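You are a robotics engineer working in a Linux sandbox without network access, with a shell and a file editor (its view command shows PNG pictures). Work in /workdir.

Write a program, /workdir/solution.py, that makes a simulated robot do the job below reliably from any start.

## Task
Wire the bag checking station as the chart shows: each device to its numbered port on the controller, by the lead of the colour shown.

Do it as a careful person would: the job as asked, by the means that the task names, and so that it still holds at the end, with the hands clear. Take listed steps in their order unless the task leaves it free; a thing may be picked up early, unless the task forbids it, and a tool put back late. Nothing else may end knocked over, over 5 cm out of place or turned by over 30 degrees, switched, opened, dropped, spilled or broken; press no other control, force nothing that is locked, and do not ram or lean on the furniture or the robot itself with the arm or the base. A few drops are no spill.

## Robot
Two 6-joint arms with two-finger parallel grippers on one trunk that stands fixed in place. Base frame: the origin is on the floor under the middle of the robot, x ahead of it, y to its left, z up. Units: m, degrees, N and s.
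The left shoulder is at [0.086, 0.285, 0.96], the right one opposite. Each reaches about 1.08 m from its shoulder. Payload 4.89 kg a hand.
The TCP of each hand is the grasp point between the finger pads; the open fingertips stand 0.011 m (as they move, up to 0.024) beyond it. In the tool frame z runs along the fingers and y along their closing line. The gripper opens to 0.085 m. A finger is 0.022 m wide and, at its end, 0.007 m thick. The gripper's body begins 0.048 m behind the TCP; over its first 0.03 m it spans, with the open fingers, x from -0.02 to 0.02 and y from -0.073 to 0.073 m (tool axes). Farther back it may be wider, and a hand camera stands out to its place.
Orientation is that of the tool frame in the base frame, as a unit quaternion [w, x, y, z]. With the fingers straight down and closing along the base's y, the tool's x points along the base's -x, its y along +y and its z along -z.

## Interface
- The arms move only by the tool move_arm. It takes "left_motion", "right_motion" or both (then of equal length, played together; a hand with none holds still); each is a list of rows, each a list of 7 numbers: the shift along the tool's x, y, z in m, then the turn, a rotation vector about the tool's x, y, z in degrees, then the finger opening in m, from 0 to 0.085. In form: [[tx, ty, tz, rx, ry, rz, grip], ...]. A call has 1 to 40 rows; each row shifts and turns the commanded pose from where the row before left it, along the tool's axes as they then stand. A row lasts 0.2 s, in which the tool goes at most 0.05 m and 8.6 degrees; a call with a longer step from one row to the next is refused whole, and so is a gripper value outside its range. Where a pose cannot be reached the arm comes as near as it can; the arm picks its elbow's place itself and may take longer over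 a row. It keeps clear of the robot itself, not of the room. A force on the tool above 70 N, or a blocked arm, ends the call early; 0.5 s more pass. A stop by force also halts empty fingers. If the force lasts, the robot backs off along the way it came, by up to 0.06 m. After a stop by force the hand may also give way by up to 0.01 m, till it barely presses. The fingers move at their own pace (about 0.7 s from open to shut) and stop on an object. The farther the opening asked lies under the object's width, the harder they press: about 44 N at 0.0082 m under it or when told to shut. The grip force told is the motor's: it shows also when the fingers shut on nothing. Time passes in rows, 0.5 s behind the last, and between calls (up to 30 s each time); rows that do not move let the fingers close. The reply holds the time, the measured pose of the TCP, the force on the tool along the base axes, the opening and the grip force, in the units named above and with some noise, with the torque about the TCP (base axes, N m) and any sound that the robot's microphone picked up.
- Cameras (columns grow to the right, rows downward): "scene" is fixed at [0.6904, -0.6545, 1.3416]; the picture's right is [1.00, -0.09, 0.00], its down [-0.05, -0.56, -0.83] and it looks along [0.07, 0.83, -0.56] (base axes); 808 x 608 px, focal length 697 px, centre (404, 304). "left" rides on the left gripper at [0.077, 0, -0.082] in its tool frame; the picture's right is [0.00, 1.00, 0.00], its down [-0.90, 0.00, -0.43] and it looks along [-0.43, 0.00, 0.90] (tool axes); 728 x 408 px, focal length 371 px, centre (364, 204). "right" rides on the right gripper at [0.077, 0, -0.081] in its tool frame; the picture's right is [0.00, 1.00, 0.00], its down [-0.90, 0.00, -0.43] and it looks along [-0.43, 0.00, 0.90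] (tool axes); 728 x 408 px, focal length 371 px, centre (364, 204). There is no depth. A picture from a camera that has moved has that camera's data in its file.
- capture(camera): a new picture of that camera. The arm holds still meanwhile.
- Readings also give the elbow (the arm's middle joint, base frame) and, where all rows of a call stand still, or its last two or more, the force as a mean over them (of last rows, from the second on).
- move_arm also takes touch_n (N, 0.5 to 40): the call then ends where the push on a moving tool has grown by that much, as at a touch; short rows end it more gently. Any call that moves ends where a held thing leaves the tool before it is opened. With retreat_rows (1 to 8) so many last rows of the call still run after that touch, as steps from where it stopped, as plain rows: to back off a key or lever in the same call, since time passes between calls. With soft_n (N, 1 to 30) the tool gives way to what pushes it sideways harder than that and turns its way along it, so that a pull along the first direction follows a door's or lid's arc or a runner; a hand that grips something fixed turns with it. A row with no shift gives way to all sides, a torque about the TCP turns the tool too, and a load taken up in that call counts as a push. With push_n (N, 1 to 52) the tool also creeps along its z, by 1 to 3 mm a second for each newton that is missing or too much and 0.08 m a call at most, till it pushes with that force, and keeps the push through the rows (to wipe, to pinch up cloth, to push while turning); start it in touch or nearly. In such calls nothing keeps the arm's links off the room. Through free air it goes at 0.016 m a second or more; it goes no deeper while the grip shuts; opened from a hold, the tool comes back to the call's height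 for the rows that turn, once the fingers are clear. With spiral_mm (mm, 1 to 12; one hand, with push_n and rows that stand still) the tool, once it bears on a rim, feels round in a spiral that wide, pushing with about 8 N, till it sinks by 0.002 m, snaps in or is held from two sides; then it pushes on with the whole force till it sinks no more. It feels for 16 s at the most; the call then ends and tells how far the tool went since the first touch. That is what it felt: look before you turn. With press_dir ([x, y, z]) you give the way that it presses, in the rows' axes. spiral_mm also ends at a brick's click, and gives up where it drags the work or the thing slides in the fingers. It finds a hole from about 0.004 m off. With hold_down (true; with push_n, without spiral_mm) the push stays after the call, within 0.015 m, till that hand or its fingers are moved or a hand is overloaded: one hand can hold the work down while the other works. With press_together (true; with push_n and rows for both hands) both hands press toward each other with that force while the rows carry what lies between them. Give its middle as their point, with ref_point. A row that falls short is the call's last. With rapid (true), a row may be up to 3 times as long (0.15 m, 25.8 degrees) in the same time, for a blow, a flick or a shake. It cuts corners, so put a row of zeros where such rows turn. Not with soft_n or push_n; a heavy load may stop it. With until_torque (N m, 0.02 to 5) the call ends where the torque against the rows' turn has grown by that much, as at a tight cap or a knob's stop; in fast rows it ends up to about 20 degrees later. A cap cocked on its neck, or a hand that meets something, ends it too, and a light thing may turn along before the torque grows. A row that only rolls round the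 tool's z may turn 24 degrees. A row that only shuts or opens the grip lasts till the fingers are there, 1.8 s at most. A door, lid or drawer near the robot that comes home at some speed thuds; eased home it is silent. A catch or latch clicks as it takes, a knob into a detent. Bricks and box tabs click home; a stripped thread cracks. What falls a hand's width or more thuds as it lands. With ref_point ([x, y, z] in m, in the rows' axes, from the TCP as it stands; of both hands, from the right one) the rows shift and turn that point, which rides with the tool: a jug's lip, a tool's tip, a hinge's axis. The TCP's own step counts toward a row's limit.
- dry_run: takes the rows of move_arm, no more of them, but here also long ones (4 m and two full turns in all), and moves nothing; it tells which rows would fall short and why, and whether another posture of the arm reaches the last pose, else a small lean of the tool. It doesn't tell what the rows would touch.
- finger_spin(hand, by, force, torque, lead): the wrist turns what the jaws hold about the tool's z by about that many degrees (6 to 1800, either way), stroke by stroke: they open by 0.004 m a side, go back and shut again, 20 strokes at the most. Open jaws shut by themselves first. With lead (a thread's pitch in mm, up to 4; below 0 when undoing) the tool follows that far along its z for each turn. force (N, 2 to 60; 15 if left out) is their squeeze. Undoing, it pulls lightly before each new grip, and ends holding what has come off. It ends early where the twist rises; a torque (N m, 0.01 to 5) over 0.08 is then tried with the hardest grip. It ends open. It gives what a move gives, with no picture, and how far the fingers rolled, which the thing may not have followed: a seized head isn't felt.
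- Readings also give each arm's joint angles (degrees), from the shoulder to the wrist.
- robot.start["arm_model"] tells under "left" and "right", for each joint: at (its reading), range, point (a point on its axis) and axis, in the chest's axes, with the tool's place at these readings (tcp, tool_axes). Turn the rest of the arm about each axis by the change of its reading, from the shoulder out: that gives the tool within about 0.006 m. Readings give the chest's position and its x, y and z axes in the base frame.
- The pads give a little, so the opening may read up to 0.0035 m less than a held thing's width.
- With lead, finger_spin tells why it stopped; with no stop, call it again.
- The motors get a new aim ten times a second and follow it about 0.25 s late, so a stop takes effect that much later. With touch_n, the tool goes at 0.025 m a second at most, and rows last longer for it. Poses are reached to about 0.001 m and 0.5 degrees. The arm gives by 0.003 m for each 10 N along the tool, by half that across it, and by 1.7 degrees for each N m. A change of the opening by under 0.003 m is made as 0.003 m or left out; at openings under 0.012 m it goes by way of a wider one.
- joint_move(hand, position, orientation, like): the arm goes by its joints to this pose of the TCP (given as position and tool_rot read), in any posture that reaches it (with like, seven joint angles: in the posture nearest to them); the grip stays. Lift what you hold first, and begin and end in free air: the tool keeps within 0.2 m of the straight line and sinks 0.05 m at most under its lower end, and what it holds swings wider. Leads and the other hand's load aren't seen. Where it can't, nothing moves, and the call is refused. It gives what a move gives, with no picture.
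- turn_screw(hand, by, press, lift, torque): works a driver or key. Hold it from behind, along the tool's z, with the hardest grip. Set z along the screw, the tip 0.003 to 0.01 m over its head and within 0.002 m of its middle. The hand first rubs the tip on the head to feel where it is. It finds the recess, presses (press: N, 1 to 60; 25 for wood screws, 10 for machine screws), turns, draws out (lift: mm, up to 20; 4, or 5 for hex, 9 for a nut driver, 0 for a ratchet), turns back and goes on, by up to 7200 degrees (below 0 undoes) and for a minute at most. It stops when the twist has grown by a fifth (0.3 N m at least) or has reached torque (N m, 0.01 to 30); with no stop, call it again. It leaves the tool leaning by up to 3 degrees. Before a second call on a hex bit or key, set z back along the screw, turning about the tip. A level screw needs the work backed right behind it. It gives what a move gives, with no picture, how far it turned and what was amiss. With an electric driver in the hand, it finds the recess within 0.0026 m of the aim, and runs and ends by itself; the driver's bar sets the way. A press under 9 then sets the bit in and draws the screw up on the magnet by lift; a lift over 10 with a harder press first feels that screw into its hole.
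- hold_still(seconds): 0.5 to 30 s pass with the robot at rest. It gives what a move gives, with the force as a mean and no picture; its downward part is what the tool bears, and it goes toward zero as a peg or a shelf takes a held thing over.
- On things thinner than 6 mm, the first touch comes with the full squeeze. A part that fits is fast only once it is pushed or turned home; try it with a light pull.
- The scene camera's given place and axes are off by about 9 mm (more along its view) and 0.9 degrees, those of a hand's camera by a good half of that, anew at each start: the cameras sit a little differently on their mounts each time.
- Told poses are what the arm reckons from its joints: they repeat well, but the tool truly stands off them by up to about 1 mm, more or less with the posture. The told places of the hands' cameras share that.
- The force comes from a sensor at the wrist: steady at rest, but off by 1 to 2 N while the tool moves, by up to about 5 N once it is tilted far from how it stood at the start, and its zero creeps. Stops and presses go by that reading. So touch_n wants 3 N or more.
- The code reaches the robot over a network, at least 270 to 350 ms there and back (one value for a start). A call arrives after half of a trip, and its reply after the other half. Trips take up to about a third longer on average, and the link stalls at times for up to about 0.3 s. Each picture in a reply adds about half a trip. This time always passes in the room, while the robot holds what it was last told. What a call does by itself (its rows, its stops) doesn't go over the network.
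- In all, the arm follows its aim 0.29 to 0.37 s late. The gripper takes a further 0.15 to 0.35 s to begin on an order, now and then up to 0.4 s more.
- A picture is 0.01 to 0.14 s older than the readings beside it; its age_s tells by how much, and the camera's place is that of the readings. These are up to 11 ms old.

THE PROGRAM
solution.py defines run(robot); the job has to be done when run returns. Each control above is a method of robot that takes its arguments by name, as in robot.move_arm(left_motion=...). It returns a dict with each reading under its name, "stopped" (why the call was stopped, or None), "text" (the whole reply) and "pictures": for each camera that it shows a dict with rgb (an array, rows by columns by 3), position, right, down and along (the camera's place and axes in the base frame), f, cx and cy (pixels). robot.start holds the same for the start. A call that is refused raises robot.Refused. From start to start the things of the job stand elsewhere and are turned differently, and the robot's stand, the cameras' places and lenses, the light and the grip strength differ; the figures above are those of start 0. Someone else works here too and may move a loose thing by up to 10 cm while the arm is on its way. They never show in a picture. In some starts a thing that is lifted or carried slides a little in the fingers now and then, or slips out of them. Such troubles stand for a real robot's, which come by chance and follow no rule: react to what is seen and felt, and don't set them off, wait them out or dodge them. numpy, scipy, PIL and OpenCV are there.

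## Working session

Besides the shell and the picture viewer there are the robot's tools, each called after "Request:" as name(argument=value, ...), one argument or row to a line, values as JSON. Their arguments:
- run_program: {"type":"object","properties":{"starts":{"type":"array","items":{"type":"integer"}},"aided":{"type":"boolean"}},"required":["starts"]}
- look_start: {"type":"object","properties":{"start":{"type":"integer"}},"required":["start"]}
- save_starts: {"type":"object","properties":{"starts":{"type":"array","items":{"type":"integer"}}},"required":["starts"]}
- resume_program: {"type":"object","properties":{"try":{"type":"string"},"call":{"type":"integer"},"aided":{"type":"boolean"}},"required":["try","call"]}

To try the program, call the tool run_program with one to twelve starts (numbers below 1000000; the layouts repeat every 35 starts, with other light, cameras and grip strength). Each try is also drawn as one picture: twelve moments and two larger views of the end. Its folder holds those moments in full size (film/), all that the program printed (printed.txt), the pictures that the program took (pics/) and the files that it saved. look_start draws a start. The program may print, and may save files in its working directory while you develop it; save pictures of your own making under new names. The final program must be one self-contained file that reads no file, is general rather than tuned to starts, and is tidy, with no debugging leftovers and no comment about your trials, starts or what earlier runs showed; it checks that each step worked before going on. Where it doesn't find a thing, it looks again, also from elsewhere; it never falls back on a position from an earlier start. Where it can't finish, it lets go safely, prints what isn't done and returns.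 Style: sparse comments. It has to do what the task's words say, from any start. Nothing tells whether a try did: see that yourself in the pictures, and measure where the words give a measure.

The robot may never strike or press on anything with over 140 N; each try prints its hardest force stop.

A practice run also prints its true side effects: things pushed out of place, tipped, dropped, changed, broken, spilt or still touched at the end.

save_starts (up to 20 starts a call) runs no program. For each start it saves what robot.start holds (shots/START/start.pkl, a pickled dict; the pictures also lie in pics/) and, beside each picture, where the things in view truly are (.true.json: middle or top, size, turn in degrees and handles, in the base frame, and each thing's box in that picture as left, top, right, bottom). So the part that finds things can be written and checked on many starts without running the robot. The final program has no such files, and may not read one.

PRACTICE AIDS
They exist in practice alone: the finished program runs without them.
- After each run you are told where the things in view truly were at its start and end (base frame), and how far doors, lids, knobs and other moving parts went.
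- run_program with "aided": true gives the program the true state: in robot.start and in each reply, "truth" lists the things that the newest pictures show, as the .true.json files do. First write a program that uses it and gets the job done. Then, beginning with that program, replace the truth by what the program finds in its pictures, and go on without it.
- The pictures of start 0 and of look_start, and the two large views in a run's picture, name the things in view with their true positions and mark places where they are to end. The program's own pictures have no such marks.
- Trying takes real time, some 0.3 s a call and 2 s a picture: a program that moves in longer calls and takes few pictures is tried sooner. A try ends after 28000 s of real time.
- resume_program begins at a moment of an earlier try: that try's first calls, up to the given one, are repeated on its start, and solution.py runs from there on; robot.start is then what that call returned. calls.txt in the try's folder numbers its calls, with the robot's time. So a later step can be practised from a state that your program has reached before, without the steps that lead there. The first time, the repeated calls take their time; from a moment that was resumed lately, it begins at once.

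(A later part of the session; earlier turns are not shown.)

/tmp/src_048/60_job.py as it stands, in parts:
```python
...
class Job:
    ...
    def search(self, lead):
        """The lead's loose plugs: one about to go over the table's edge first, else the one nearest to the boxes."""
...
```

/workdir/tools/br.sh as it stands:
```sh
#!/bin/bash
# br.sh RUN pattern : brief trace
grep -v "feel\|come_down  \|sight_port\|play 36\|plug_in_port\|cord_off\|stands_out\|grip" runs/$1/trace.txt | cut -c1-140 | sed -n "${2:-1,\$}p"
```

View /workdir/view/a.png

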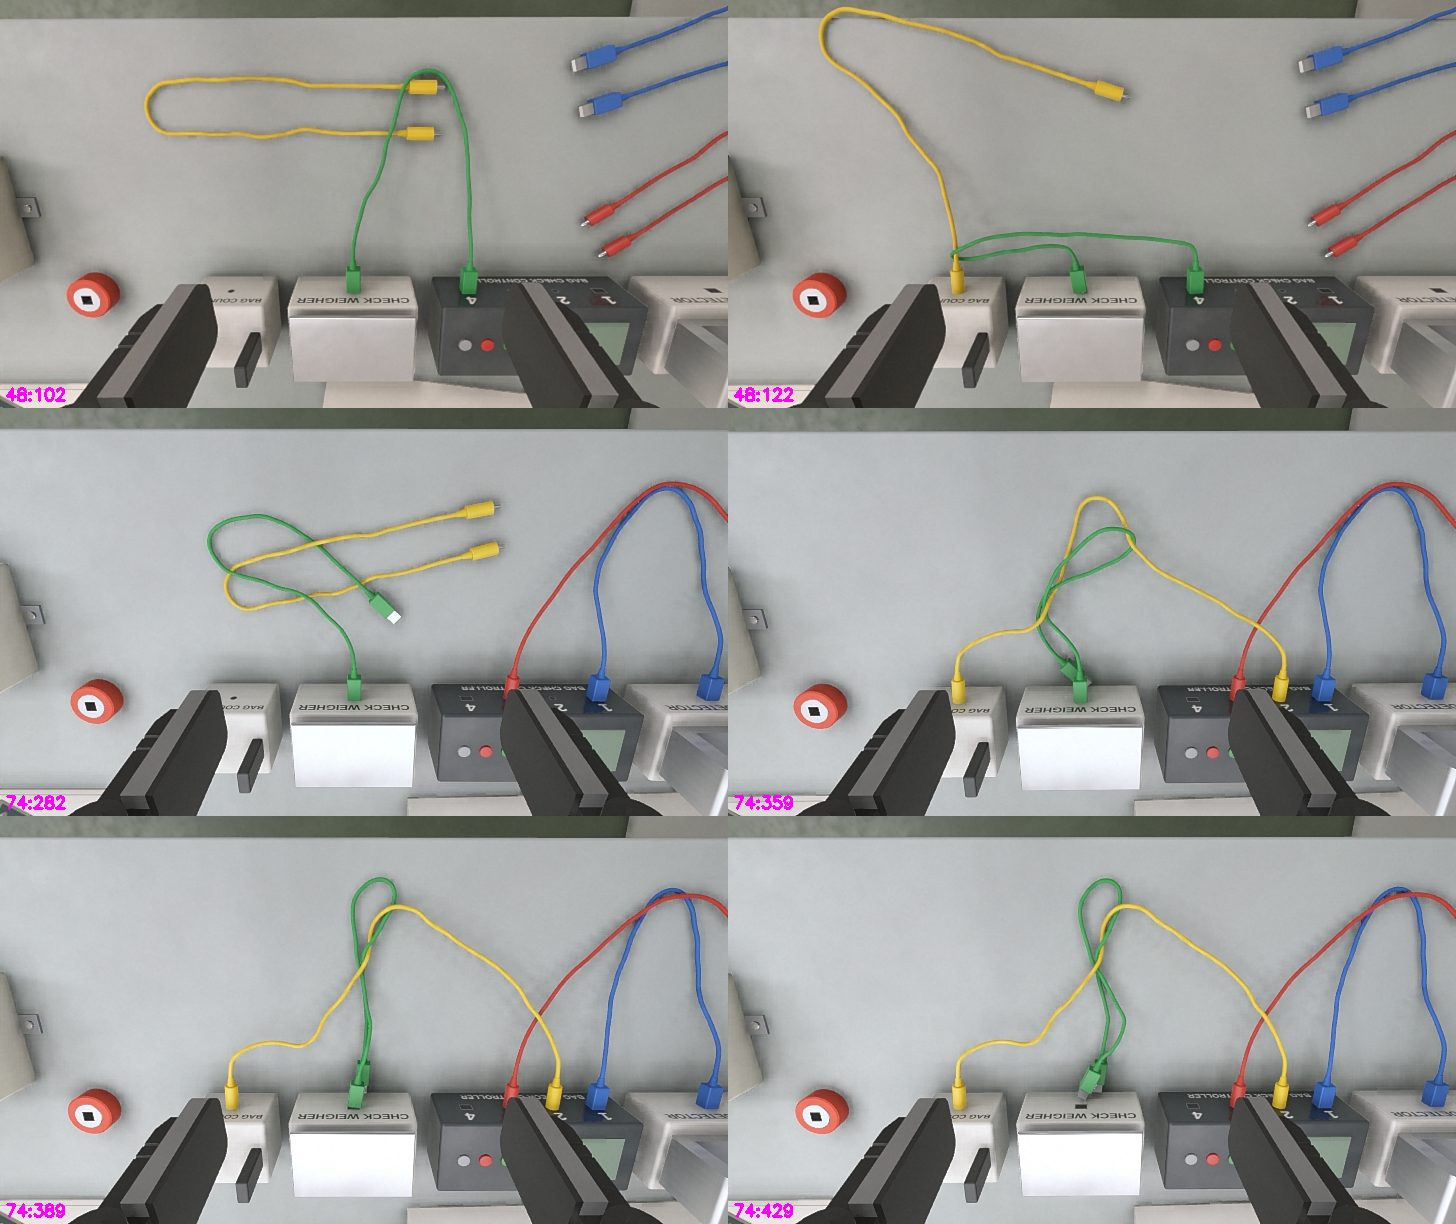

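```bash
cd /workdir && cat runs/050_start248/printed.txt | head -5; cat > tools/t_askew.py <<'E'
import glob,re,sys
for f in sorted(glob.glob('runs/0[2-9]*/trace.txt')):
    if not any(k in f for k in sys.argv[1:]): continue
    L=open(f).read().split('\n')
    P=[re.search(r'-> (\w)\(([-\d.]+),([-\d.]+),[-\d.]+ h(-?\d+).* f([\d.]+)',l) for l in L if 'plug_in_port' in l]
    P=[m for m in P if m and float(m[5])>.6][-8:]
    o=[re.sub(r'.*-> ','',l) for l in L if ' order ' in l]
    bad=[f'{m[1]}{float(m[3]):.2f}:{m[4]}' for m in P if abs(int(m[4]))>=3]
    s=f.split('/')[1]
    if bad: print(s,int(s.split('start')[1])%35,o,bad)
E
python tools/t_askew.py 030_ 035_ 036_ 037_ 038_ 041_ 049_ 050_
python - <<'E'
import glob,re,collections,numpy as np
C=collections.Counter()
for f in sorted(glob.glob('runs/0[2-5]*/trace.txt')):
    if f<'runs/026':continue
    T=re.split(r'\n *\d+ STEP ',open(f).read())[1:];prev=None
    for t in T:
        m=re.search(r'CONNECT .*?\w\(([-\d.]+),([-\d.]+)',t)
        if not m: prev=None;continue
        p=np.array([float(m[1]),float(m[2])]);e=re.search(r'!! \w+ (.{0,34})',t);e=e[1] if e else 'ok'
        if prev is not None and np.linalg.norm(prev[0]-p)<.01 and prev[1]!='ok': C[prev[1],e]+=1
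        prev=(p,e)
for k,v in sorted(C.items()): print(v,k)
E
```

```text
030_start142 2 ['red blue yellow green '] ['y-0.18:-3']
030_start155 15 ['green yellow red blue '] ['y-0.23:-4', 'y-0.23:-4']
030_start159 19 ['green red blue yellow '] ['g0.08:3']
030_start169 29 ['blue red green yellow '] ['y-0.23:-4']
035_start190 15 ['green yellow red blue '] ['r0.08:-3']
035_start207 32 ['red blue green yellow '] ['b0.36:3', 'g0.08:3']
037_start180 5 ['red blue green yellow '] ['g0.03:3']
037_start185 10 ['green red blue yellow '] ['g0.04:3']
037_start187 12 ['green red blue yellow '] ['g0.03:6', 'g-0.10:6', 'y-0.23:-3']
037_start188 13 ['red blue green yellow '] ['g0.03:3']
037_start191 16 ['red blue yellow green '] ['g0.03:5', 'g-0.09:-3']
037_start192 17 ['green yellow red blue '] ['g0.03:6', 'g-0.10:5', 'y-0.23:-3']
041_start209 34 ['red blue green yellow '] ['g0.03:3']
041_start212 2 ['red blue yellow green '] ['y-0.18:-4']
050_start246 1 ['green red blue yellow '] ['g0.04:3']
050_start247 2 ['red blue yellow green '] ['g0.08:3', 'y-0.18:-3']
050_start248 3 ['green yellow red blue '] ['g-0.05:6']
050_start270 25 ['green red blue yellow '] ['r0.09:-3']
050_start274 29 ['blue red green yellow '] ['y-0.23:-3']
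050_start277 32 ['red blue yellow green '] ['r0.50:3']
2 ('a move was stopped: stopped in row', 'ok')
2 ('a pose was not reached', 'a pose was not reached')
2 ('the arm has no room for its way', 'the arm has no room for its way')
1 ('the arm has no room for its way', 'the plug lay on its side')
4 ('the fingers came down on something', 'the fingers came down on something')
1 ('the fingers did not get the plug', 'the fingers did not get the plug')
3 ('the fingers did not get the plug b', 'the fingers did not get the plug b')
1 ('the plug is on its side', 'the plug is on its side')
1 ('there is no room to take the plug', 'ok')
28 ('there is no room to take the plug', 'there is no room to take the plug')
```

```bash
cd /workdir && for s in 187 191 192; do echo == $s; tools/br.sh 037_start$s | cut -c1-130 | grep "order\|CONNECT\|best\|!!\|END" ; done
```

```text
== 187
 43   best  -> D(s0.230 G(0.865,-0.151 h4 t30 w0.016 c0) swing-30 draw0.07 -> g(0.7981,0.0176,0.7466 h68 p0 r0 f0.00)) 
 43   order  -> green red blue yellow 
 49   best  -> D(s0.230 G(0.863,-0.151 h0 t30 w0.016 c0) swing-30 draw0.07 -> g(0.7977,0.0176,0.7466 h68 p0 r0 f0.00)) 
 63 CONNECT right g(0.8007,0.0048,0.7465 h77 p2 r-4 f0.92) P(-0.0953,0.7782)
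 83 CONNECT right g(0.7545,-0.0022,0.7466 h71 p2 r-4 f0.95) P(0.0349,0.7767)
104 CONNECT left r(0.8053,0.1587,0.7466 h-101 p0 r0 f0.95) P(0.4558,0.7763)
124 CONNECT left r(0.7818,0.3349,0.7466 h-94 p-1 r-0 f0.89) P(0.0850,0.7765)
145 CONNECT left b(0.6795,0.1309,0.7467 h-91 p2 r1 f0.89) P(0.3156,0.7763)
166 CONNECT left b(0.6321,0.1345,0.7468 h-86 p-2 r-3 f0.91) P(0.1852,0.7764)
187 CONNECT right y(0.6992,-0.0332,0.7466 h75 p-2 r0 f0.94) P(-0.2354,0.7784)
207 CONNECT left y(0.6498,-0.0316,0.7467 h71 p-4 r-0 f0.90) P(0.1351,0.7764)
245 END t 529.7 cpu 13.4
== 191
 43   order  -> red blue yellow green 
 50   best  -> L(G(0.830,0.126 h-75 t30 w0.023 c57) swing-1 draw0 -> r(0.7384,0.1167,0.7464 h-75 p0 r0 f0.00)) 
 64 CONNECT left r(0.7813,0.1215,0.7464 h-76 p-6 r-0 f0.92) P(0.4551,0.7765)
 85   best  -> L(G(0.697,0.279 h-82 t0 w0.023 c178) swing26 draw0 -> r(0.7573,0.2941,0.7464 h-56 p0 r0 f0.00)) 
 99 CONNECT left r(0.7560,0.2940,0.7463 h-64 p0 r-0 f0.94) P(0.0845,0.7767)
120   best  -> L(G(0.728,0.257 h-64 t30 w0.025 c77) swing15 draw0 -> b(0.7588,0.2705,0.7463 h-50 p0 r0 f0.00)) 
134 CONNECT left b(0.6884,0.2334,0.7464 h-62 p3 r1 f0.90) P(0.1848,0.7768)
136   !! pick there is no room to take the plug
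143 CONNECT left b(0.6884,0.2335,0.7464 h-62 p2 r1 f0.93) P(0.1848,0.7768)
145   !! pick there is no room to take the plug
152 CONNECT left b(0.7573,0.2693,0.7463 h-51 p1 r3 f0.91) P(0.3150,0.7767)
173   best  -> L(G(0.688,0.230 h-66 t0 w0.025 c11) swing0 draw0 -> b(0.7183,0.1997,0.7463 h-66 p0 r0 f0.00)) 
187 CONNECT left b(0.7184,0.1992,0.7464 h-68 p3 r1 f0.93) P(0.1848,0.7768)
208 CONNECT right y(0.7352,-0.0335,0.7467 h103 p-2 r-0 f0.88) P(-0.2341,0.7777)
228   best  -> L(G(0.706,-0.133 h85 t0 w0.023 c14) swing-2 draw0 -> y(0.7055,-0.1030,0.7466 h83 p0 r0 f0.00)) 
242 CONNECT left y(0.7064,-0.1029,0.7467 h84 p3 r-0 f0.95) P(0.1346,0.7767)
265   best  -> L(G(0.837,-0.035 h-62 t30 w0.025 c55) swing-18 draw0 -> g(0.7438,-0.0452,0.7466 h100 p0 r0 f0.00)) 
279 CONNECT right g(0.7462,-0.0441,0.7466 h118 p3 r-2 f0.92) P(0.0343,0.7767)
300 CONNECT right g(0.8251,0.0384,0.7523 h26 p12 r3 f0.65) P(-0.0938,0.7776)
342 END t 740.0 cpu 23.2
== 192
 43   best  -> D(s0.230 G(0.856,-0.147 h-9 t30 w0.016 c0) swing-30 draw0.12 -> g(0.7928,-0.0127,0.7467 h58 p0 r0 f0.00)) 
 43   order  -> green yellow red blue 
 49   best  -> D(s0.230 G(0.857,-0.147 h-5 t30 w0.016 c0) swing-30 draw0.12 -> g(0.7931,-0.0132,0.7467 h58 p0 r0 f0.00)) 
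 63 CONNECT right g(0.7896,-0.0185,0.7467 h66 p2 r-5 f0.91) P(-0.0951,0.7773)
 84 CONNECT right g(0.7514,-0.0053,0.7467 h59 p2 r-3 f0.94) P(0.0351,0.7766)
104 CONNECT right y(0.7211,-0.0350,0.7467 h51 p-1 r-0 f0.95) P(-0.2356,0.7772)
124 CONNECT left y(0.6877,0.0054,0.7466 h50 p-1 r0 f0.91) P(0.1356,0.7765)
145   best  -> L(G(0.848,0.275 h55 t30 w0.023 c70) swing48 draw0 -> r(0.7892,0.2167,0.7467 h-77 p0 r0 f0.00)) 
159   best  -> D(s0.050 G(0.815,0.330 h-79 t0 w0.016 c0) swing45 draw0.12 -> r(0.7324,0.3522,0.7468 h-59 p0 r0 f0.00)) 
173 CONNECT left r(0.7269,0.2997,0.7468 h-75 p2 r-0 f0.95) P(0.0854,0.7764)
193 CONNECT left r(0.7657,0.3446,0.7468 h30 p-3 r0 f0.95) P(0.4564,0.7772)
213   best  -> L(G(0.757,0.133 h-71 t0 w0.025 c130) swing35 draw0 -> b(0.8143,0.1858,0.7467 h-37 p0 r0 f0.00)) 
227 CONNECT left b(0.8164,0.1853,0.7468 h-35 p-6 r1 f0.89) P(0.3162,0.7769)
250 CONNECT left b(0.7089,0.1258,0.7467 h-67 p3 r-2 f0.86) P(0.1858,0.7768)
285 END t 614.8 cpu 18.6
```

```bash
cd /workdir && for r in 050_start247 050_start260 050_start270 041_start209 038_start224 035_start190; do echo == $r; grep -B3 -A13 PRESS_HOME runs/$r/trace.txt | awk '/PRESS_HOME/{p=1} {print} p&&/grip .* 0.0[01][0-9]* -> None \(0.01[0-9]*, 0/{exit}' | cut -c1-110 | awk '{print} /snap/{exit}'; done; grep -h "play 36" runs/0[3-5]*/trace.txt | grep -c "force on"
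```

```text
== 050_start247
318   stands_out right g(0.8711,-0.0439,0.7776 h0 p0 r0 f0.00) -> -0.0005 
321   plug_in_port  -> y(0.8697,-0.1830,0.7774 h-3 p-0 r-0 f0.98) 
321   stands_out right y(0.8711,-0.1838,0.7775 h0 p0 r0 f0.00) -> 0.0014 
323 PRESS_HOME right y(0.8711,-0.1838,0.7775 h0 p0 r0 f0.00) P(-0.1838,0.7775)
324   grip right 0.0240 -> None (0.0241, 0.1)
326   grip right 0.0000 -> None (0.0037, 26.7)
327   play 36 [ 0.8298 -0.1833  0.7957] [-8.0, -0.4, 0.3] None 
328   play 36 [ 0.8315 -0.1834  0.7954] [-12.4, -0.8, 0.9] None 
329   play 36 [ 0.8328 -0.1835  0.796 ] [-16.9, -0.9, 0.4] None 
330   play 36 [ 0.8343 -0.1832  0.7959] [-22.9, -1.0, 2.6] None 
331   play 36 [ 0.8356 -0.1837  0.7964] [-28.0, -0.8, 2.2] None 
332   play 36 [ 0.8371 -0.1836  0.7966] [-33.7, -1.3, 3.6] None 
333   play 36 [ 0.8368 -0.184   0.7968] [-33.0, -1.2, 1.7] None 
334   play 36 [ 0.8386 -0.1841  0.7982] [-30.2, -0.8, 4.1] None 
335   play 36 [ 0.8377 -0.1842  0.7974] [-31.2, -0.4, 2.2] None 
336   play 36 [ 0.8376 -0.1841  0.7983] [-30.2, 0.1, 2.0] None 
337   play 36 [ 0.8377 -0.1846  0.7985] [-30.4, -2.3, 2.7] None 
== 050_start260
306   stands_out left r(0.8699,0.0847,0.7779 h-0 p0 r0 f0.00) -> -0.0000 
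309   plug_in_port  -> g(0.8707,0.0353,0.7778 h1 p-1 r0 f0.99) 
309   stands_out right g(0.8721,0.0352,0.7778 h0 p0 r0 f0.00) -> 0.0014 
310 PRESS_HOME right g(0.8721,0.0352,0.7778 h0 p0 r0 f0.00) P(0.0352,0.7778)
311   grip right 0.0260 -> None (0.0265, 0.2)
313   grip right 0.0000 -> None (0.0036, 33.0)
314   play 36 [0.8305 0.0358 0.7965] [-9.8, -1.0, 0.8] None 
315   play 36 [0.8318 0.036  0.7959] [-13.3, -0.5, 1.4] None 
316   play 36 [0.8328 0.0357 0.7963] [-17.6, -1.4, 2.1] None 
317   play 36 [0.8343 0.0362 0.7966] [-23.8, -2.9, 2.6] None 
318   play 36 [0.8356 0.036  0.7967] [-30.1, -2.9, 3.6] None 
319   play 36 [0.8357 0.036  0.7967] [-29.8, -2.9, 3.9] None 
320   play 36 [0.8355 0.0357 0.7975] [-29.3, -1.8, 2.1] None 
321   play 36 [0.8375 0.0355 0.799 ] [-25.5, -2.9, 4.4] None 
322   play 36 [0.8368 0.0356 0.7985] [-28.9, -1.7, 2.6] None 
323   play 36 [0.8369 0.036  0.7988] [-29.3, -1.1, 2.7] None 
324   play 36 [0.8372 0.0353 0.7989] [-28.3, -4.0, 2.6] None 
== 050_start270
294   stands_out left y(0.8716,0.1348,0.7783 h-0 p0 r0 f0.00) -> 0.0003 
296   plug_in_port  -> r(0.8698,0.0858,0.7780 h-3 p1 r0 f0.98) 
296   stands_out left r(0.8716,0.0849,0.7779 h-0 p0 r0 f0.00) -> 0.0018 
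298 PRESS_HOME left r(0.8716,0.0849,0.7779 h-0 p0 r0 f0.00) P(0.0849,0.7779)
299   grip left 0.0240 -> None (0.0235, 0.0)
301   grip left 0.0000 -> None (0.0036, 37.3)
302   play 36 [0.8309 0.0841 0.796 ] [-10.8, -1.7, -0.4] None 
303   play 36 [0.8324 0.0841 0.7964] [-15.9, 0.1, 1.2] None 
304   play 36 [0.8338 0.0839 0.7969] [-20.4, -0.5, 0.8] None 
305   play 36 [0.8348 0.084  0.7971] [-27.2, -0.6, 1.0] None 
306   play 36 [0.8357 0.0842 0.7974] [-31.4, 0.6, 1.8] None 
307   play 36 [0.8362 0.0846 0.7976] [-31.2, -0.3, 1.4] None 
308   play 36 [0.8359 0.0844 0.7979] [-32.2, -0.1, 1.2] None 
309   play 36 [0.838  0.0852 0.7996] [-26.5, -0.1, 2.9] None 
310   play 36 [0.8373 0.085  0.799 ] [-29.8, -0.1, 1.6] None 
311   play 36 [0.8373 0.0855 0.7994] [-29.4, 0.9, 1.8] None 
312   play 36 [0.8375 0.085  0.7998] [-28.1, -2.8, 1.5] None 
== 041_start209
270   stands_out left r(0.8719,0.0858,0.7760 h0 p0 r0 f0.00) -> 0.0000 
274   plug_in_port  -> g(0.8684,0.0341,0.7772 h3 p-1 r-1 f0.98) 
274   stands_out right g(0.8698,0.0354,0.7772 h0 p0 r0 f0.00) -> 0.0014 
276 PRESS_HOME right g(0.8698,0.0354,0.7772 h0 p0 r0 f0.00) P(0.0354,0.7772)
277   grip right 0.0260 -> None (0.0258, 0.0)
279   grip right 0.0000 -> None (0.0034, 35.6)
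280   play 36 [0.828  0.0355 0.7946] [-8.7, -0.7, -0.8] None 
281   play 36 [0.8293 0.0363 0.7949] [-15.2, -1.9, 0.1] None 
282   play 36 [0.8296 0.0362 0.7946] [-22.0, -2.8, -0.2] None 
283   play 36 [0.83   0.0362 0.7941] [-30.5, -4.0, 0.8] None 
284   play 36 [0.83   0.0359 0.794 ] [-29.3, -2.6, 1.1] None 
285   play 36 [0.83   0.0357 0.7944] [-28.9, -2.2, 0.2] None 
286   play 36 [0.829  0.0357 0.7943] [-32.9, -1.6, -1.5] None 
287   play 36 [0.8309 0.0356 0.7957] [-29.6, -1.5, 0.2] None 
288   play 36 [0.8299 0.0357 0.7946] [-30.4, -1.9, -0.2] None 
289   play 36 [0.8299 0.036  0.795 ] [-28.9, 1.4, -1.0] None 
290   play 36 [0.83   0.0345 0.795 ] [-29.1, -2.2, 0.7] None 
== 038_start224
 74   play 36 [ 0.8669 -0.1352  0.796 ] [-27.5, -3.6, -1.2] None 
 75   play 36 [ 0.8671 -0.1349  0.7961] [-29.1, 0.1, -1.5] None 
 76   fit_held  -> y(0.8771,-0.1321,0.7686 h2 p-1 r-0 f0.83) 
 76 PRESS_HOME right y(0.7125,0.1048,0.7473 h116 p5 r-0 f0.92) P(-0.1321,0.7786)
 77   grip right 0.0240 -> None (0.0237, 0.0)
 80   grip right 0.0000 -> None (0.0, 19.4)
 80   !! press_home the plug did not stay in its port
 81   grip right 0.0120 -> None (0.012, 0.1)
== 035_start190
358   stands_out left r(0.8710,0.0839,0.7771 h-0 p0 r0 f0.00) -> 0.0010 
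361   plug_in_port  -> g(0.8685,0.0366,0.7772 h-1 p-1 r0 f0.99) 
361   stands_out right g(0.8707,0.0360,0.7773 h0 p0 r0 f0.00) -> 0.0022 
362 PRESS_HOME right g(0.8707,0.0360,0.7773 h0 p0 r0 f0.00) P(0.0360,0.7773)
363   grip right 0.0260 -> None (0.0255, 0.0)
365   grip right 0.0000 -> None (0.0035, 32.4)
366   play 36 [0.8298 0.0367 0.7961] [-8.7, -0.1, 0.5] None 
367   play 36 [0.8313 0.0373 0.7954] [-12.2, 0.5, 1.5] None 
368   play 36 [0.8326 0.0375 0.7954] [-18.9, -1.3, 2.6] None 
369   play 36 [0.8341 0.0374 0.7963] [-24.0, -1.6, 2.8] None 
370   play 36 [0.8351 0.0376 0.7967] [-28.7, -3.0, 3.6] None 
371   play 36 [0.8354 0.0369 0.7966] [-28.7, -2.8, 3.4] None 
372   play 36 [0.835  0.0362 0.7974] [-28.5, -2.3, 2.4] None 
373   play 36 [0.8368 0.0363 0.7986] [-23.3, -1.6, 4.0] None 
374   play 36 [0.8364 0.0363 0.7982] [-27.1, -2.4, 2.5] None 
375   play 36 [0.8368 0.0365 0.7985] [-30.3, -0.9, 2.5] None 
376   play 36 [0.837  0.0356 0.7985] [-28.1, -2.9, 3.2] None 
1
```

```bash
cd /workdir && ls && ls src tools dev && wc -l src/*.py && cat src/60_job.py
```

```text
dev
pics
runs
shots
solution.py
src
start0
tools
view
dev:
base.py
e1.py
e10.py
e11.py
e12.py
e13.py
e2.py
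e20.py
e3.py
e4.py
e5.py
e6.py
e7.py
e8.py
e9.py
hook.py
off.py
st.py

src:
00_head.py
10_view.py
15_colour.py
20_station.py
25_chart.py
30_plug.py
35_table.py
40_plan.py
50_arms.py
60_job.py

tools:
ba0.py
br.sh
build.sh
ed.py
lg.py
lg2.py
load.py
m2.py
mkst.py
mont.py
mp.py
res.sh
show.py
st.py
t_askew.py
t_cal.py
t_cross.py
t_det.py
t_dim.py
t_fail.py
t_fp.py
t_haul.py
t_held.py
t_ins.py
t_order.py
t_plan.py
t_port.py
t_prof.py
t_room.py
t_sight.py
t_steps.py
t_strip.py
t_top.py
t_wall.py
tr.sh
   53 src/00_head.py
  103 src/10_view.py
   34 src/15_colour.py
  219 src/20_station.py
   75 src/25_chart.py
  140 src/30_plug.py
  164 src/35_table.py
  431 src/40_plan.py
   89 src/50_arms.py
  505 src/60_job.py
 1813 total

# ---------------------------------------------------------------- the job

@dataclass(eq=False)
class Lead:
    colour: str
    number: int
    ports: list
    hand: str
    tried: list = field(default_factory=list)

    @property
    def shape(self):
        return self.ports[0].shape

    @property
    def open_ports(self):
        return [port for port in self.ports if not port.seated]

    @property
    def span(self):
        return np.linalg.norm(self.ports[0].place - self.ports[1].place)

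    def tries(self, kind, place, within=0.01):
        return sum(done == kind and np.linalg.norm((place - there)[:2]) < within for done, there in self.tried)


class Job:
    def __init__(self, robot):
        self.arms = Arms(robot)
        self.linkages = {hand: Linkage(robot.start, hand) for hand in HANDS}
        self.benches, self.seen, self.ports, self.leads = {}, {}, [], []
        self.views = {hand: [] for hand in HANDS}

    # -------- getting to know the station

    def look_with_both(self, poses):
        self.arms.go({hand: [pose] for hand, pose in zip(HANDS, poses)}, within=0.02)
        views = [self.arms.look(hand) for hand in HANDS]
        for view in views:
            self.views[view.hand].append(view)
        return views

    def find_front(self):
        points = []
        for ahead, tilt in ((0.73, 30), (0.68, 35), (0.78, 40)):
            pairs = [self.look_with_both([(np.array([ahead, y + shift, 0.96]), tool_axes(0, tilt)) for y in (0.3, -0.04)])
                     for shift in (0.07, -0.03)]
            points += [stereo_points(*pair) for pair in zip(*pairs)]
            with suppress(Trouble):
                return upright_plane(np.vstack(points))
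        raise Trouble("the fronts of the boxes were not found")

    def survey_from(self, front, stands):
        for along, gap, height, heading, tilt in stands:
            places = [front.at(front.along(np.array([front.point[0], y, 0])) + along, front.point[2] + height) - gap * front.inward
                      for y in (0.3, -0.04)]
            self.look_with_both([(place, tool_axes(front.heading + heading, tilt)) for place in places])

    def survey(self):
        front = self.find_front()
        self.survey_from(front, [(0, 0.09, 0.13, 0, 0), (0.02, 0.095, 0.08, -30, 25), (0.07, 0.095, 0.055, 0, 30),
                                 (-0.05, 0.095, 0.055, 0, 30), (-0.02, 0.095, 0.08, 30, 25)])
        for more in ([(-0.12, 0.1, 0.07, 0, 30), (0.12, 0.1, 0.07, 0, 30)], [(-0.1, 0.13, 0.1, 25, 30), (0.1, 0.13, 0.1, -25, 30)], []):
            with suppress(Trouble):
                fronts = {hand: calibrate(self.views[hand], front) for hand in HANDS}
                self.ports = merged([find_ports(self.views[hand], fronts[hand]) for hand in HANDS], front)
            if sorted(port.on_controller for port in self.ports) == [False] * 4 + [True] * 4:
                break
            self.survey_from(front, more)
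        else:
            raise Trouble("the eight ports were not all found")
        table = np.median([port.place[2] for port in self.ports]) - 0.038
        self.benches = {hand: Bench(fronts[hand], table, self.ports, self.linkages[hand]) for hand in HANDS}
        self.arms.go({hand: [self.rest(hand)] for hand in HANDS}, within=0.02)
        self.read_wiring()
        for hand in HANDS:
            self.touch_table(hand)

    def rest(self, hand):
        return np.array([0.55, 0.4, 1.02] if hand == "left" else [0.5, -0.43, 1.04]), tool_axes(0, 0)

    def read_wiring(self):
        bench = self.benches["left"]
        sockets = [port for port in self.ports if port.on_controller]
        devices = [port for port in self.ports if not port.on_controller]
        labels = [[shape for hand in HANDS for shape in device_label(self.views[hand], self.benches[hand].front, port)]
                  for port in devices]
        middle = bench.front.along(np.mean([port.place for port in sockets], 0))
        for along, gap, height, tilt in ((0, 0.01, 0.32, 40), (0.06, 0.0, 0.36, 35), (-0.05, -0.03, 0.33, 33), (0.02, 0.11, 0.28, 52)):
            self.travel("left", (bench.at(middle + along, gap, height), tool_axes(bench.front.heading, tilt)))
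            with suppress(Trouble):
                chart = read_chart(self.arms.look("left"))
                match = np.array([[likeness(words, label) * (socket.shape == device.shape) for device, label in zip(devices, labels)]
                                  for (_, words), socket in zip(chart, sockets)])
                rows, columns = linear_sum_assignment(-match)
                if np.sort(match[rows, columns])[1] > 0.6 and match[rows, columns].min() > 0:
                    for row, column in zip(rows, columns):
                        hand = "left" if bench.front.along(devices[column].place) < middle else "right"
                        self.leads.append(Lead(chart[row][0], row + 1, [sockets[row], devices[column]], hand))
                    return
        raise Trouble("the chart could not be read")

    def touch_table(self, hand):
        bench, views = self.benches[hand], self.overview(hand)
        self.seen[hand] = views
        around = box_corners(np.arange(-0.03, 0.031, 0.004), np.arange(-0.03, 0.031, 0.004), (0.0, 0.01))
        middle = bench.front.along(self.arms.pose(hand)[0])
        spots = [bench.at(middle + along, gap, 0.0) for gap in (0.15, 0.12, 0.18, 0.09, 0.21)
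                 for along in sorted(np.arange(-0.2, 0.21, 0.02), key=abs)]
        clutter = Clutter(views, spots[0], margin=0.004)
        self.arms.openings[hand] = 0.016
        probes = (Grasp(spot + 0.015 * UP, 0, 0, 0.016) for spot in sorted(spots, key=lambda spot: clutter.taken(spot + around).sum()))
        for probe in islice((probe for probe in probes if probe.fits(bench, 0.005)), 6):
            with suppress(Trouble):
                self.travel(hand, probe.pose())
                touched = self.arms.feel(hand, -0.03 * UP)
                height = self.arms.pose(hand)[0][2] - fingertip(self.arms.width(hand))
                self.rise(hand)
                if touched and height < bench.table + 0.007:
                    bench.table = height
                    return
        raise Trouble("the table was not felt")

    # -------- moving about

    def rise(self, hand):
        """Straight back out along the fingers, then up clear of the station."""
        bench, (place, axes) = self.benches[hand], self.arms.pose(hand)
        if place[2] < bench.table + 0.15:
            back = place - (0.05 if place[2] > bench.table else 0.12) * axes[:, 2], axes
            self.arms.go({hand: [back, bench.above(back)]}, within=0.02)

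    def travel(self, hand, goal, within=0.006):
        """Takes the empty hand to a pose from above, the other hand out of its way."""
        other = other_than(hand)
        if self.arms.miss(other, self.rest(other)) > 0.03:
            self.rise(other)
            self.arms.go({other: [self.rest(other)]}, within=0.02)
        self.rise(hand)
        bench = self.benches[hand]
        self.guarded(hand, [bench.above(goal), goal] if goal[0][2] < bench.table + 0.15 else [goal], within=within)

    def guarded(self, hand, way, **options):
        if not self.benches[hand].allows(self.arms.path(hand, way, 0.015)[1:], self.arms.openings[hand]):
            raise Trouble("the arm has no room for its way")
        self.arms.go({hand: way}, **options)

    def overview(self, hand, shift=0.0, out=0.0):
        bench = self.benches[hand]
        first, last = (bench.front.along(self.ports[k].place) for k in (0, -1))
        middle = first + (last - first) * (0.22 if hand == "left" else 0.78)
        inward = 1 if hand == "left" else -1
        self.rise(hand)
        self.arms.openings[hand], views = 0.085, []
        for along, gap, height, tilt in ((0.1, 0.15, 0.19, 9), (0.0, 0.16, 0.33, -8), (0.11, 0.15, 0.2, -20)):
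            poses = [(bench.at(middle + (along + shift - back) * inward, gap + out + back / 2, height), tool_axes(bench.front.heading, tilt))
                     for back in (0.0, 0.02, 0.04, 0.07, 0.1)]
            self.travel(hand, next((pose for pose in poses if bench.allows([pose], 0.085, 0.005)), poses[-1]), within=0.03)
            views.append(self.arms.look(hand))
        return [views[1], views[0], views[2]]

    # -------- one plug

    def loose_plugs(self, hand, views, lead):
        bench = self.benches[hand]
        seated = [bench.seat(port, lead.colour) for port in lead.ports if port.seated]
        return find_plugs(views, lead.colour, lead.shape, bench.table, bench.front, seated)

    def close_look(self, hand, plug, grasp):
        self.arms.openings[hand] = 0.04
        self.travel(hand, grasp.pose(0.045))
        view = self.arms.look(hand)
        return view, look_again(view, plug, self.benches[hand].front)

    def come_down(self, hand, grasp, beyond):
        """Lowers the open fingers along themselves, at most this far beyond the grasp; tells whether they touched."""
        self.arms.openings[hand] = grasp.opening
        self.guarded(hand, [grasp.pose(0.022)], within=0.0018)
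        place, axes = self.arms.pose(hand)
        touched = self.arms.feel(hand, ((grasp.pose()[0] - place) @ axes[:, 2] + beyond) * axes[:, 2], step=0.003)
        if self.arms.pose(hand)[0][2] > grasp.pose()[0][2] + 0.005:
            raise Trouble("the fingers came down on something")
        return touched

    def pick(self, lead, hand, views, plug):
        bench = self.benches[hand]
        earlier = plug_parts(plug)[:2]
        plug.pose[2] += bench.table - self.benches[views[0].hand].table
        near, plug = self.close_look(hand, plug, plug_grasp(plug))
        grasp = plan_grasp(bench, [*views, near], plug, 0.002, earlier)
        if grasp is None:
            raise Trouble("there is no room to take the plug")
        if self.come_down(hand, grasp, 0.005):
            place, axes = self.arms.pose(hand)
            self.arms.go({hand: [(place + 0.001 * UP, axes)]})
        self.arms.grip(hand, 0.0)
        if plug.shape == "square" and 0.013 < self.arms.width(hand) < 0.022 and abs(self.arms.width(hand) - plug.model.width) > 0.0013:
            lead.tried.append(("rolled", plug.place))
            raise Trouble("the plug does not lie flat")
        if not self.holds(hand, plug):
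            raise Trouble("the fingers did not get the plug")
        place, axes = self.arms.pose(hand)
        return (plug.place - place) @ axes * [1, 0, 1]

    def holds(self, hand, plug):
        return -0.003 < self.arms.width(hand) - plug.model.width < 0.0015

    def carry(self, hand, plug, held, port):
        bench, (place, axes) = self.benches[hand], self.arms.pose(hand)
        ahead = tool_axes(bench.front.heading, TILT)
        standoff = bench.seat(port, plug.colour).place - bench.front.inward * (plug.model.tip + 0.018) - ahead @ held
        way = [(place + 0.02 * UP, axes),
               (bench.at(bench.front.along(place), max(bench.front.gap(place), 0.1), 0.1), axes),
               (bench.at(bench.front.along(standoff), 0.09, 0.1), ahead), (standoff, ahead)]
        self.guarded(hand, way, within=0.003, touch_n=9)
        if not self.holds(hand, plug):
            raise Trouble("the plug slipped out of the fingers")

    def aim(self, hand, plug, held, port):
        """Sets the held plug level and square before its port; gives its middle and its tip in tool axes."""
        front, view, (place, axes) = self.benches[hand].front, self.arms.look(hand), self.arms.pose(hand)
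        seen = fit_held(view, plug, held)
        port.place = sight_port(view, front, port)
        level = turn("z", front.heading) @ turn("y", seen.pose[4]) @ turn("z", -front.heading)
        square = turn("z", wrap(front.heading - heading_of(-axes[:, 0]))) @ level @ axes
        tip = (seen.tip() - place) @ axes
        self.guarded(hand, [(port.place - 0.004 * front.inward - square @ tip, square)], within=0.002)
        return (seen.place - place) @ axes, tip

    def push(self, hand, strokes, free, rockings=2):
        """Pushes till the plug snaps, easing off any force across its way and rocking it if it binds.

        free is the force with no load."""
        inward = self.benches[hand].front.inward
        rocking = [turn(axis, degrees) for axis, degrees in product("yz", (-3, 6, -3))]
        for stroke, rock in [*((stroke, np.eye(3)) for stroke in strokes), *((0.001, rock) for rock in rocking * rockings)]:
            if "snap" in self.arms.heard:
                return True
            (place, axes), load = self.arms.pose(hand), self.arms.force(hand) - free
            give = np.clip((load - load @ inward * inward) / 6000, -0.001, 0.001)
            goal = (place + stroke * inward * (-load @ inward < 28) + give, rock @ axes)
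            self.arms.play({hand: self.arms.rows(hand, [goal], 0.003)}, touch_n=36)
        return "snap" in self.arms.heard

    def insert(self, hand, plug, held, port):
        front = self.benches[hand].front
        for _ in range(3):
            held, tip = self.aim(hand, plug, held, port)
            free = self.arms.force(hand)
            self.arms.heard.discard("snap")
            on_rim = self.arms.feel(hand, 0.008 * front.inward, force=10, step=0.001)
            place, axes = self.arms.pose(hand)
            rest = plug.model.tip + front.gap(place + axes @ tip)
            if not on_rim and self.push(hand, (rest / 2, rest / 2 + 0.003, 0.003), free, rockings=0):
                return
            self.arms.play({hand: [[0.0] * 7] * 3}, push_n=10, spiral_mm=4, press_dir=(front.inward @ axes).tolist())
            if self.push(hand, [0.003] * 4, free):
                return
            if front.gap(fit_held(self.arms.look(hand), plug, held).tip()) < -0.005:
                return self.press_home(hand, plug, port)
            place, axes = self.arms.pose(hand)
            self.arms.go({hand: [(place + (front.gap(place + axes @ tip) - 0.018) * front.inward, axes)]}, step=0.005, within=0.012)
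            if not self.holds(hand, plug):
                raise Trouble("the plug slipped out of the fingers")
        raise Trouble("the plug did not find its port")

    def behind(self, hand, plug, port):
        """A hold on the boot of a plug that stands in its port."""
        front = self.benches[hand].front
        point = front.at(front.along(port.place), port.place[2] - 0.004) - (plug.model.length + 0.021) * front.inward
        return Grasp(point, front.heading, TILT, plug.model.width + 0.01)

    def press_home(self, hand, plug, port):
        """Pushes a plug from behind its body, where it cannot slide in the fingers."""
        behind = self.behind(hand, plug, port)
        self.arms.grip(hand, behind.opening)
        self.arms.go({hand: [behind.pose()]}, within=0.002, step=0.01)
        self.arms.grip(hand, 0.0)
        if not 0.002 < self.arms.width(hand) < 0.009:
            raise Trouble("the plug did not stay in its port")
        self.arms.heard.discard("snap")
        self.push(hand, (0.005, *[0.003] * 5), self.arms.force(hand))

    def let_go(self, hand):
        """Sets down whatever the hand holds and comes away."""
        if self.arms.openings[hand] == 0 and self.arms.width(hand) > 0.0008 and hand in self.benches:
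            bench, (place, axes) = self.benches[hand], self.arms.pose(hand)
            if place[2] > bench.table + 0.035:
                out = bench.at(bench.front.along(place), np.clip(bench.front.gap(place), 0.11, 0.22), place[2] - bench.table)
                with suppress(Trouble):
                    self.arms.go({hand: [(out, axes)]}, touch_n=9)
                self.arms.feel(hand, (bench.table + 0.029 - place[2]) * UP, step=0.005)
        self.release(hand)

    def release(self, hand):
        if self.arms.openings[hand] == 0:
            self.arms.grip(hand, self.arms.width(hand) + 0.012)
        self.rise(hand)

    def drag(self, lead, drag):
        """Draws a plug into the open by its cord."""
        hand, pinch = lead.hand, drag.pinches[0]
        lead.tried.append(("drag", drag.site.place))
        self.arms.openings[hand] = 0.04
        self.travel(hand, pinch.pose(0.04))
        offset = cord_offset(self.arms.look(hand), lead.colour, pinch, self.benches[hand].table)
        self.come_down(hand, replace(pinch, point=pinch.point + offset), 0.005)
        self.arms.grip(hand, 0.0)
        if not 0.0008 < self.arms.width(hand) < 0.0055:
            raise Trouble("the fingers did not get the cord")
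        self.guarded(hand, drag.way(self.arms.pose(hand)), within=0.02, touch_n=5.5)
        self.release(hand)

    def lift(self, lead, lift):
        """Lays a plug in the open."""
        hand, hold = lead.hand, lift.pinches[0]
        lead.tried.append(("lift", lift.plug.place))
        _, plug = self.close_look(hand, lift.plug, hold)
        self.come_down(hand, replace(hold, point=hold.point + (plug.place - lift.plug.place) * [1, 1, 0]), 0.0)
        self.arms.grip(hand, 0.0)
        if not -0.005 < self.arms.width(hand) - plug.model.width < 0.006:
            raise Trouble("the fingers did not get the plug")
        self.guarded(hand, lift.way(self.arms.pose(hand)), within=0.02, touch_n=5.5)
        self.release(hand)

    def haul(self, lead, views, rim):
        """Brings a plug that hangs over the table's edge back onto it."""
        hand, bench, looks = lead.hand, self.benches[lead.hand], []
        for aside, out, height, tilt in ((-0.08, 0.15, 0.12, 20), (0.08, 0.15, 0.12, 20), (0.0, 0.17, 0.02, 35)):
            pose = bench.at(bench.front.along(rim) + aside, TABLE_DEPTH + out, height), tool_axes(bench.front.heading, tilt)
            if looks:
                self.guarded(hand, [pose], within=0.02)
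            else:
                self.travel(hand, pose, within=0.02)
            looks.append(self.arms.look(hand, like=views[0]))
        pinch = hanging_pinch(looks, lead.colour, rim)
        way = haul_way(bench, views, lead, pinch)
        self.arms.openings[hand] = pinch.opening
        self.guarded(hand, [pinch.pose(0.05)])
        self.arms.feel(hand, pinch.pose()[0] - self.arms.pose(hand)[0], force=5, step=0.005)
        self.arms.grip(hand, 0.0)
        if not 0.0008 < self.arms.width(hand) < 0.018:
            raise Trouble("the fingers did not get the hanging cord")
        self.guarded(hand, way, within=0.02, touch_n=9)
        self.release(hand)

    def port_for(self, lead, plug, plugs):
        """The open port that leaves the lead uncrossed, and how far it takes the plug from its twin."""
        ports = sorted(lead.open_ports, key=self.ports.index)
        twin = next((other for other in plugs if other is not plug), None)
        if twin is None:
            return ports[0], 0.0
        side = np.sign((twin.place - plug.place) @ (toward(plug.heading + 90) + toward(twin.heading + 90)))
        port = ports[-1] if side > 0 else ports[0]
        return port, side * (port.place - twin.place) @ self.benches[lead.hand].front.rightward

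    def search(self, lead):
        """The lead's loose plugs: one about to go over the table's edge first, else the one nearest to the boxes."""
        bench = self.benches[lead.hand]
        for shift, out in ((0.0, 0.0), (0.09, 0.04), (-0.05, 0.08)):
            views = self.overview(lead.hand, shift, out)
            plugs = self.loose_plugs(lead.hand, views, lead)
            if plugs or overhang(bench, views, lead.colour) is not None:
                return views, sorted(plugs, key=lambda plug: (not bench.at_edge(plug), bench.front.gap(plug.place)))
        raise DeadEnd("no loose plug was seen")

    def hands_for(self, lead, port):
        return [hand for hand in (lead.hand, other_than(lead.hand)) if self.benches[hand].serves(port)]

    def taker(self, lead, views, plug, port):
        """The hand that can take the plug as it lies and bring it to the port."""
        hands = self.hands_for(lead, port) if lead.tries("pick", plug.place) + lead.tries("rolled", plug.place) < 2 else []
        return next((hand for hand in hands if plan_grasp(self.benches[hand], views, plug, 0.006)), None)

    def connect(self, lead, hand, views, plug, port):
        lead.tried.append(("pick", plug.place))
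        held = self.pick(lead, hand, views, plug)
        self.carry(hand, plug, held, port)
        port.used = True
        self.insert(hand, plug, held, port)
        port.seated = plug.colour
        self.release(hand)

    def step(self, lead):
        """Looks at a lead and does the next thing for it; a plug near the boxes is drawn out before its twin is fixed."""
        bench, (views, plugs), ready = self.benches[lead.hand], self.search(lead), []
        if not plugs:
            return self.haul(lead, views, overhang(bench, views, lead.colour))
        for plug in plugs:
            port, parting = self.port_for(lead, plug, plugs)
            hand = self.taker(lead, views, plug, port)
            if hand:
                ready.append(((bench.at_edge(plug), parting), hand, plug, port))
            elif not ready:
                takers = [self.benches[hand] for hand in self.hands_for(lead, port)]
                for reading in (plug, plug.turned_round()):
                    remedy = Remedies(bench, views, lead, reading).best(takers)
                    if remedy:
                        return (self.lift if isinstance(remedy, Lift) else self.drag)(lead, remedy)
        if not ready:
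            raise DeadEnd("no way to take a plug was found")
        _, hand, plug, port = max(ready, key=lambda option: option[0])
        self.connect(lead, hand, views, plug, port)

    # -------- all of them

    def stands_out(self, hand, seat):
        """How far a plug stands out of its port; None where it is not there."""
        bench, self.arms.openings[hand] = self.benches[hand], 0.085
        for aside, gap, tilt in ((0.0, 0.06, 10), (0.04, 0.05, 0), (-0.04, 0.08, 20)):
            pose = bench.at(bench.front.along(seat.place) + aside, gap, 0.15), tool_axes(bench.front.heading, tilt)
            if aside == 0 or bench.allows([pose], 0.085, 0.005):
                self.travel(hand, pose, within=0.02)
                found = plug_in_port(self.arms.look(hand), seat)
                if found.fit > 0.6:
                    return bench.front.gap(found.place) - bench.front.gap(seat.place)
        return None

    def review(self, lead, port):
        """Looks whether the plug is right home, and presses it there if it stands out."""
        hand, port.home = self.hands_for(lead, port)[0], False
        seat = self.benches[hand].seat(port, lead.colour)
        for presses_left in (2, 1, 0):
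            out = self.stands_out(hand, seat)
            port.seated, port.home = ("", False) if out is None else (lead.colour, out < 0.0013)
            if port.home or not port.seated or not presses_left:
                return
            behind = self.behind(hand, seat, port)
            self.arms.openings[hand] = behind.opening
            self.travel(hand, behind.pose(0.04))
            self.press_home(hand, seat, port)
            self.release(hand)

    def order(self):
        """The leads in the order in which a wired cord is least in the way of those that follow."""
        holds, cramped, stuck = {}, {}, {}
        for lead in self.leads:
            bench, views = self.benches[lead.hand], self.seen[lead.hand]
            holds[lead] = {plug: plug_holds(bench, views, plug) for plug in self.loose_plugs(lead.hand, views, lead)}
            cramped[lead] = not all(holds[lead].values())
            stuck[lead] = not all(ways or Remedies(bench, views, lead, plug).best([bench]) for plug, ways in holds[lead].items())

        @cache
        def hindrance(first, later):
            bench = self.benches[later.hand]
            wired = replace(bench, ports=[replace(port, seated=first.colour * (port in first.ports)) for port in self.ports])
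            ends = [bench.front.along(port.place) for port in first.ports]
            cord = cKDTree([bench.at(np.interp(gap, (0.07, 0.22), (end, np.mean(ends))), gap, 0.0)
                            for end, gap in product(ends, np.arange(0, 0.225, 0.005))])
            cost = (first.hand == later.hand) * (0.7 * cramped[later] + 2 * stuck[first] + 0.3 * (first.span < later.span))
            for plug, ways in holds[later].items():
                cost += np.clip(2 - cord.query(plug.place)[0] / 0.02, 0, 1) * (1.0 if bench.front.gap(plug.place) < 0.13 else 0.2)
                cost += 3 * (bool(ways) and not any(hold.fits(wired, 0.003) for hold in ways))
            return cost

        return min(permutations(self.leads), key=lambda order: sum(hindrance(*pair) for pair in combinations(order, 2)))

    def wire(self):
        order = self.order()
        for _ in range(5):
            for lead in order:
                for _ in range(8):
                    if not lead.open_ports or "pop" in self.arms.heard or not self.attempt(self.step, lead):
                        break
            self.arms.heard.clear()
            for port, lead in product(self.ports, order):
                if port.used and port in lead.ports:
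                    self.attempt(self.review, lead, port)
            if all(port.home for port in self.ports):
                return

    def attempt(self, action, lead, *more):
        """Tells whether it makes sense to go on with this lead."""
        try:
            action(lead, *more)
        except FAILURES as trouble:
            print(f"{lead.colour} lead: {trouble}")
            for hand in HANDS:
                with suppress(Trouble):
                    self.let_go(hand)
            return not isinstance(trouble, DeadEnd)
        return True

    def finish(self):
        for hand in self.benches:
            with suppress(Trouble):
                self.let_go(hand)
                self.arms.go({hand: [self.rest(hand)]}, within=0.03)
        if not self.leads:
            print("Not done: no lead is wired")
        for lead in self.leads:
            for port, name in zip(lead.ports, (f"the controller's port {lead.number}", "its device")):
                if not port.home:
                    print(f"Not done: the {lead.colour} lead is not home in {name}")


def run(robot):
    job = Job(robot)
    try:
        job.survey()
        job.wire()
    except FAILURES as trouble:
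        print(f"Stopped: {trouble}")
    job.finish()
```

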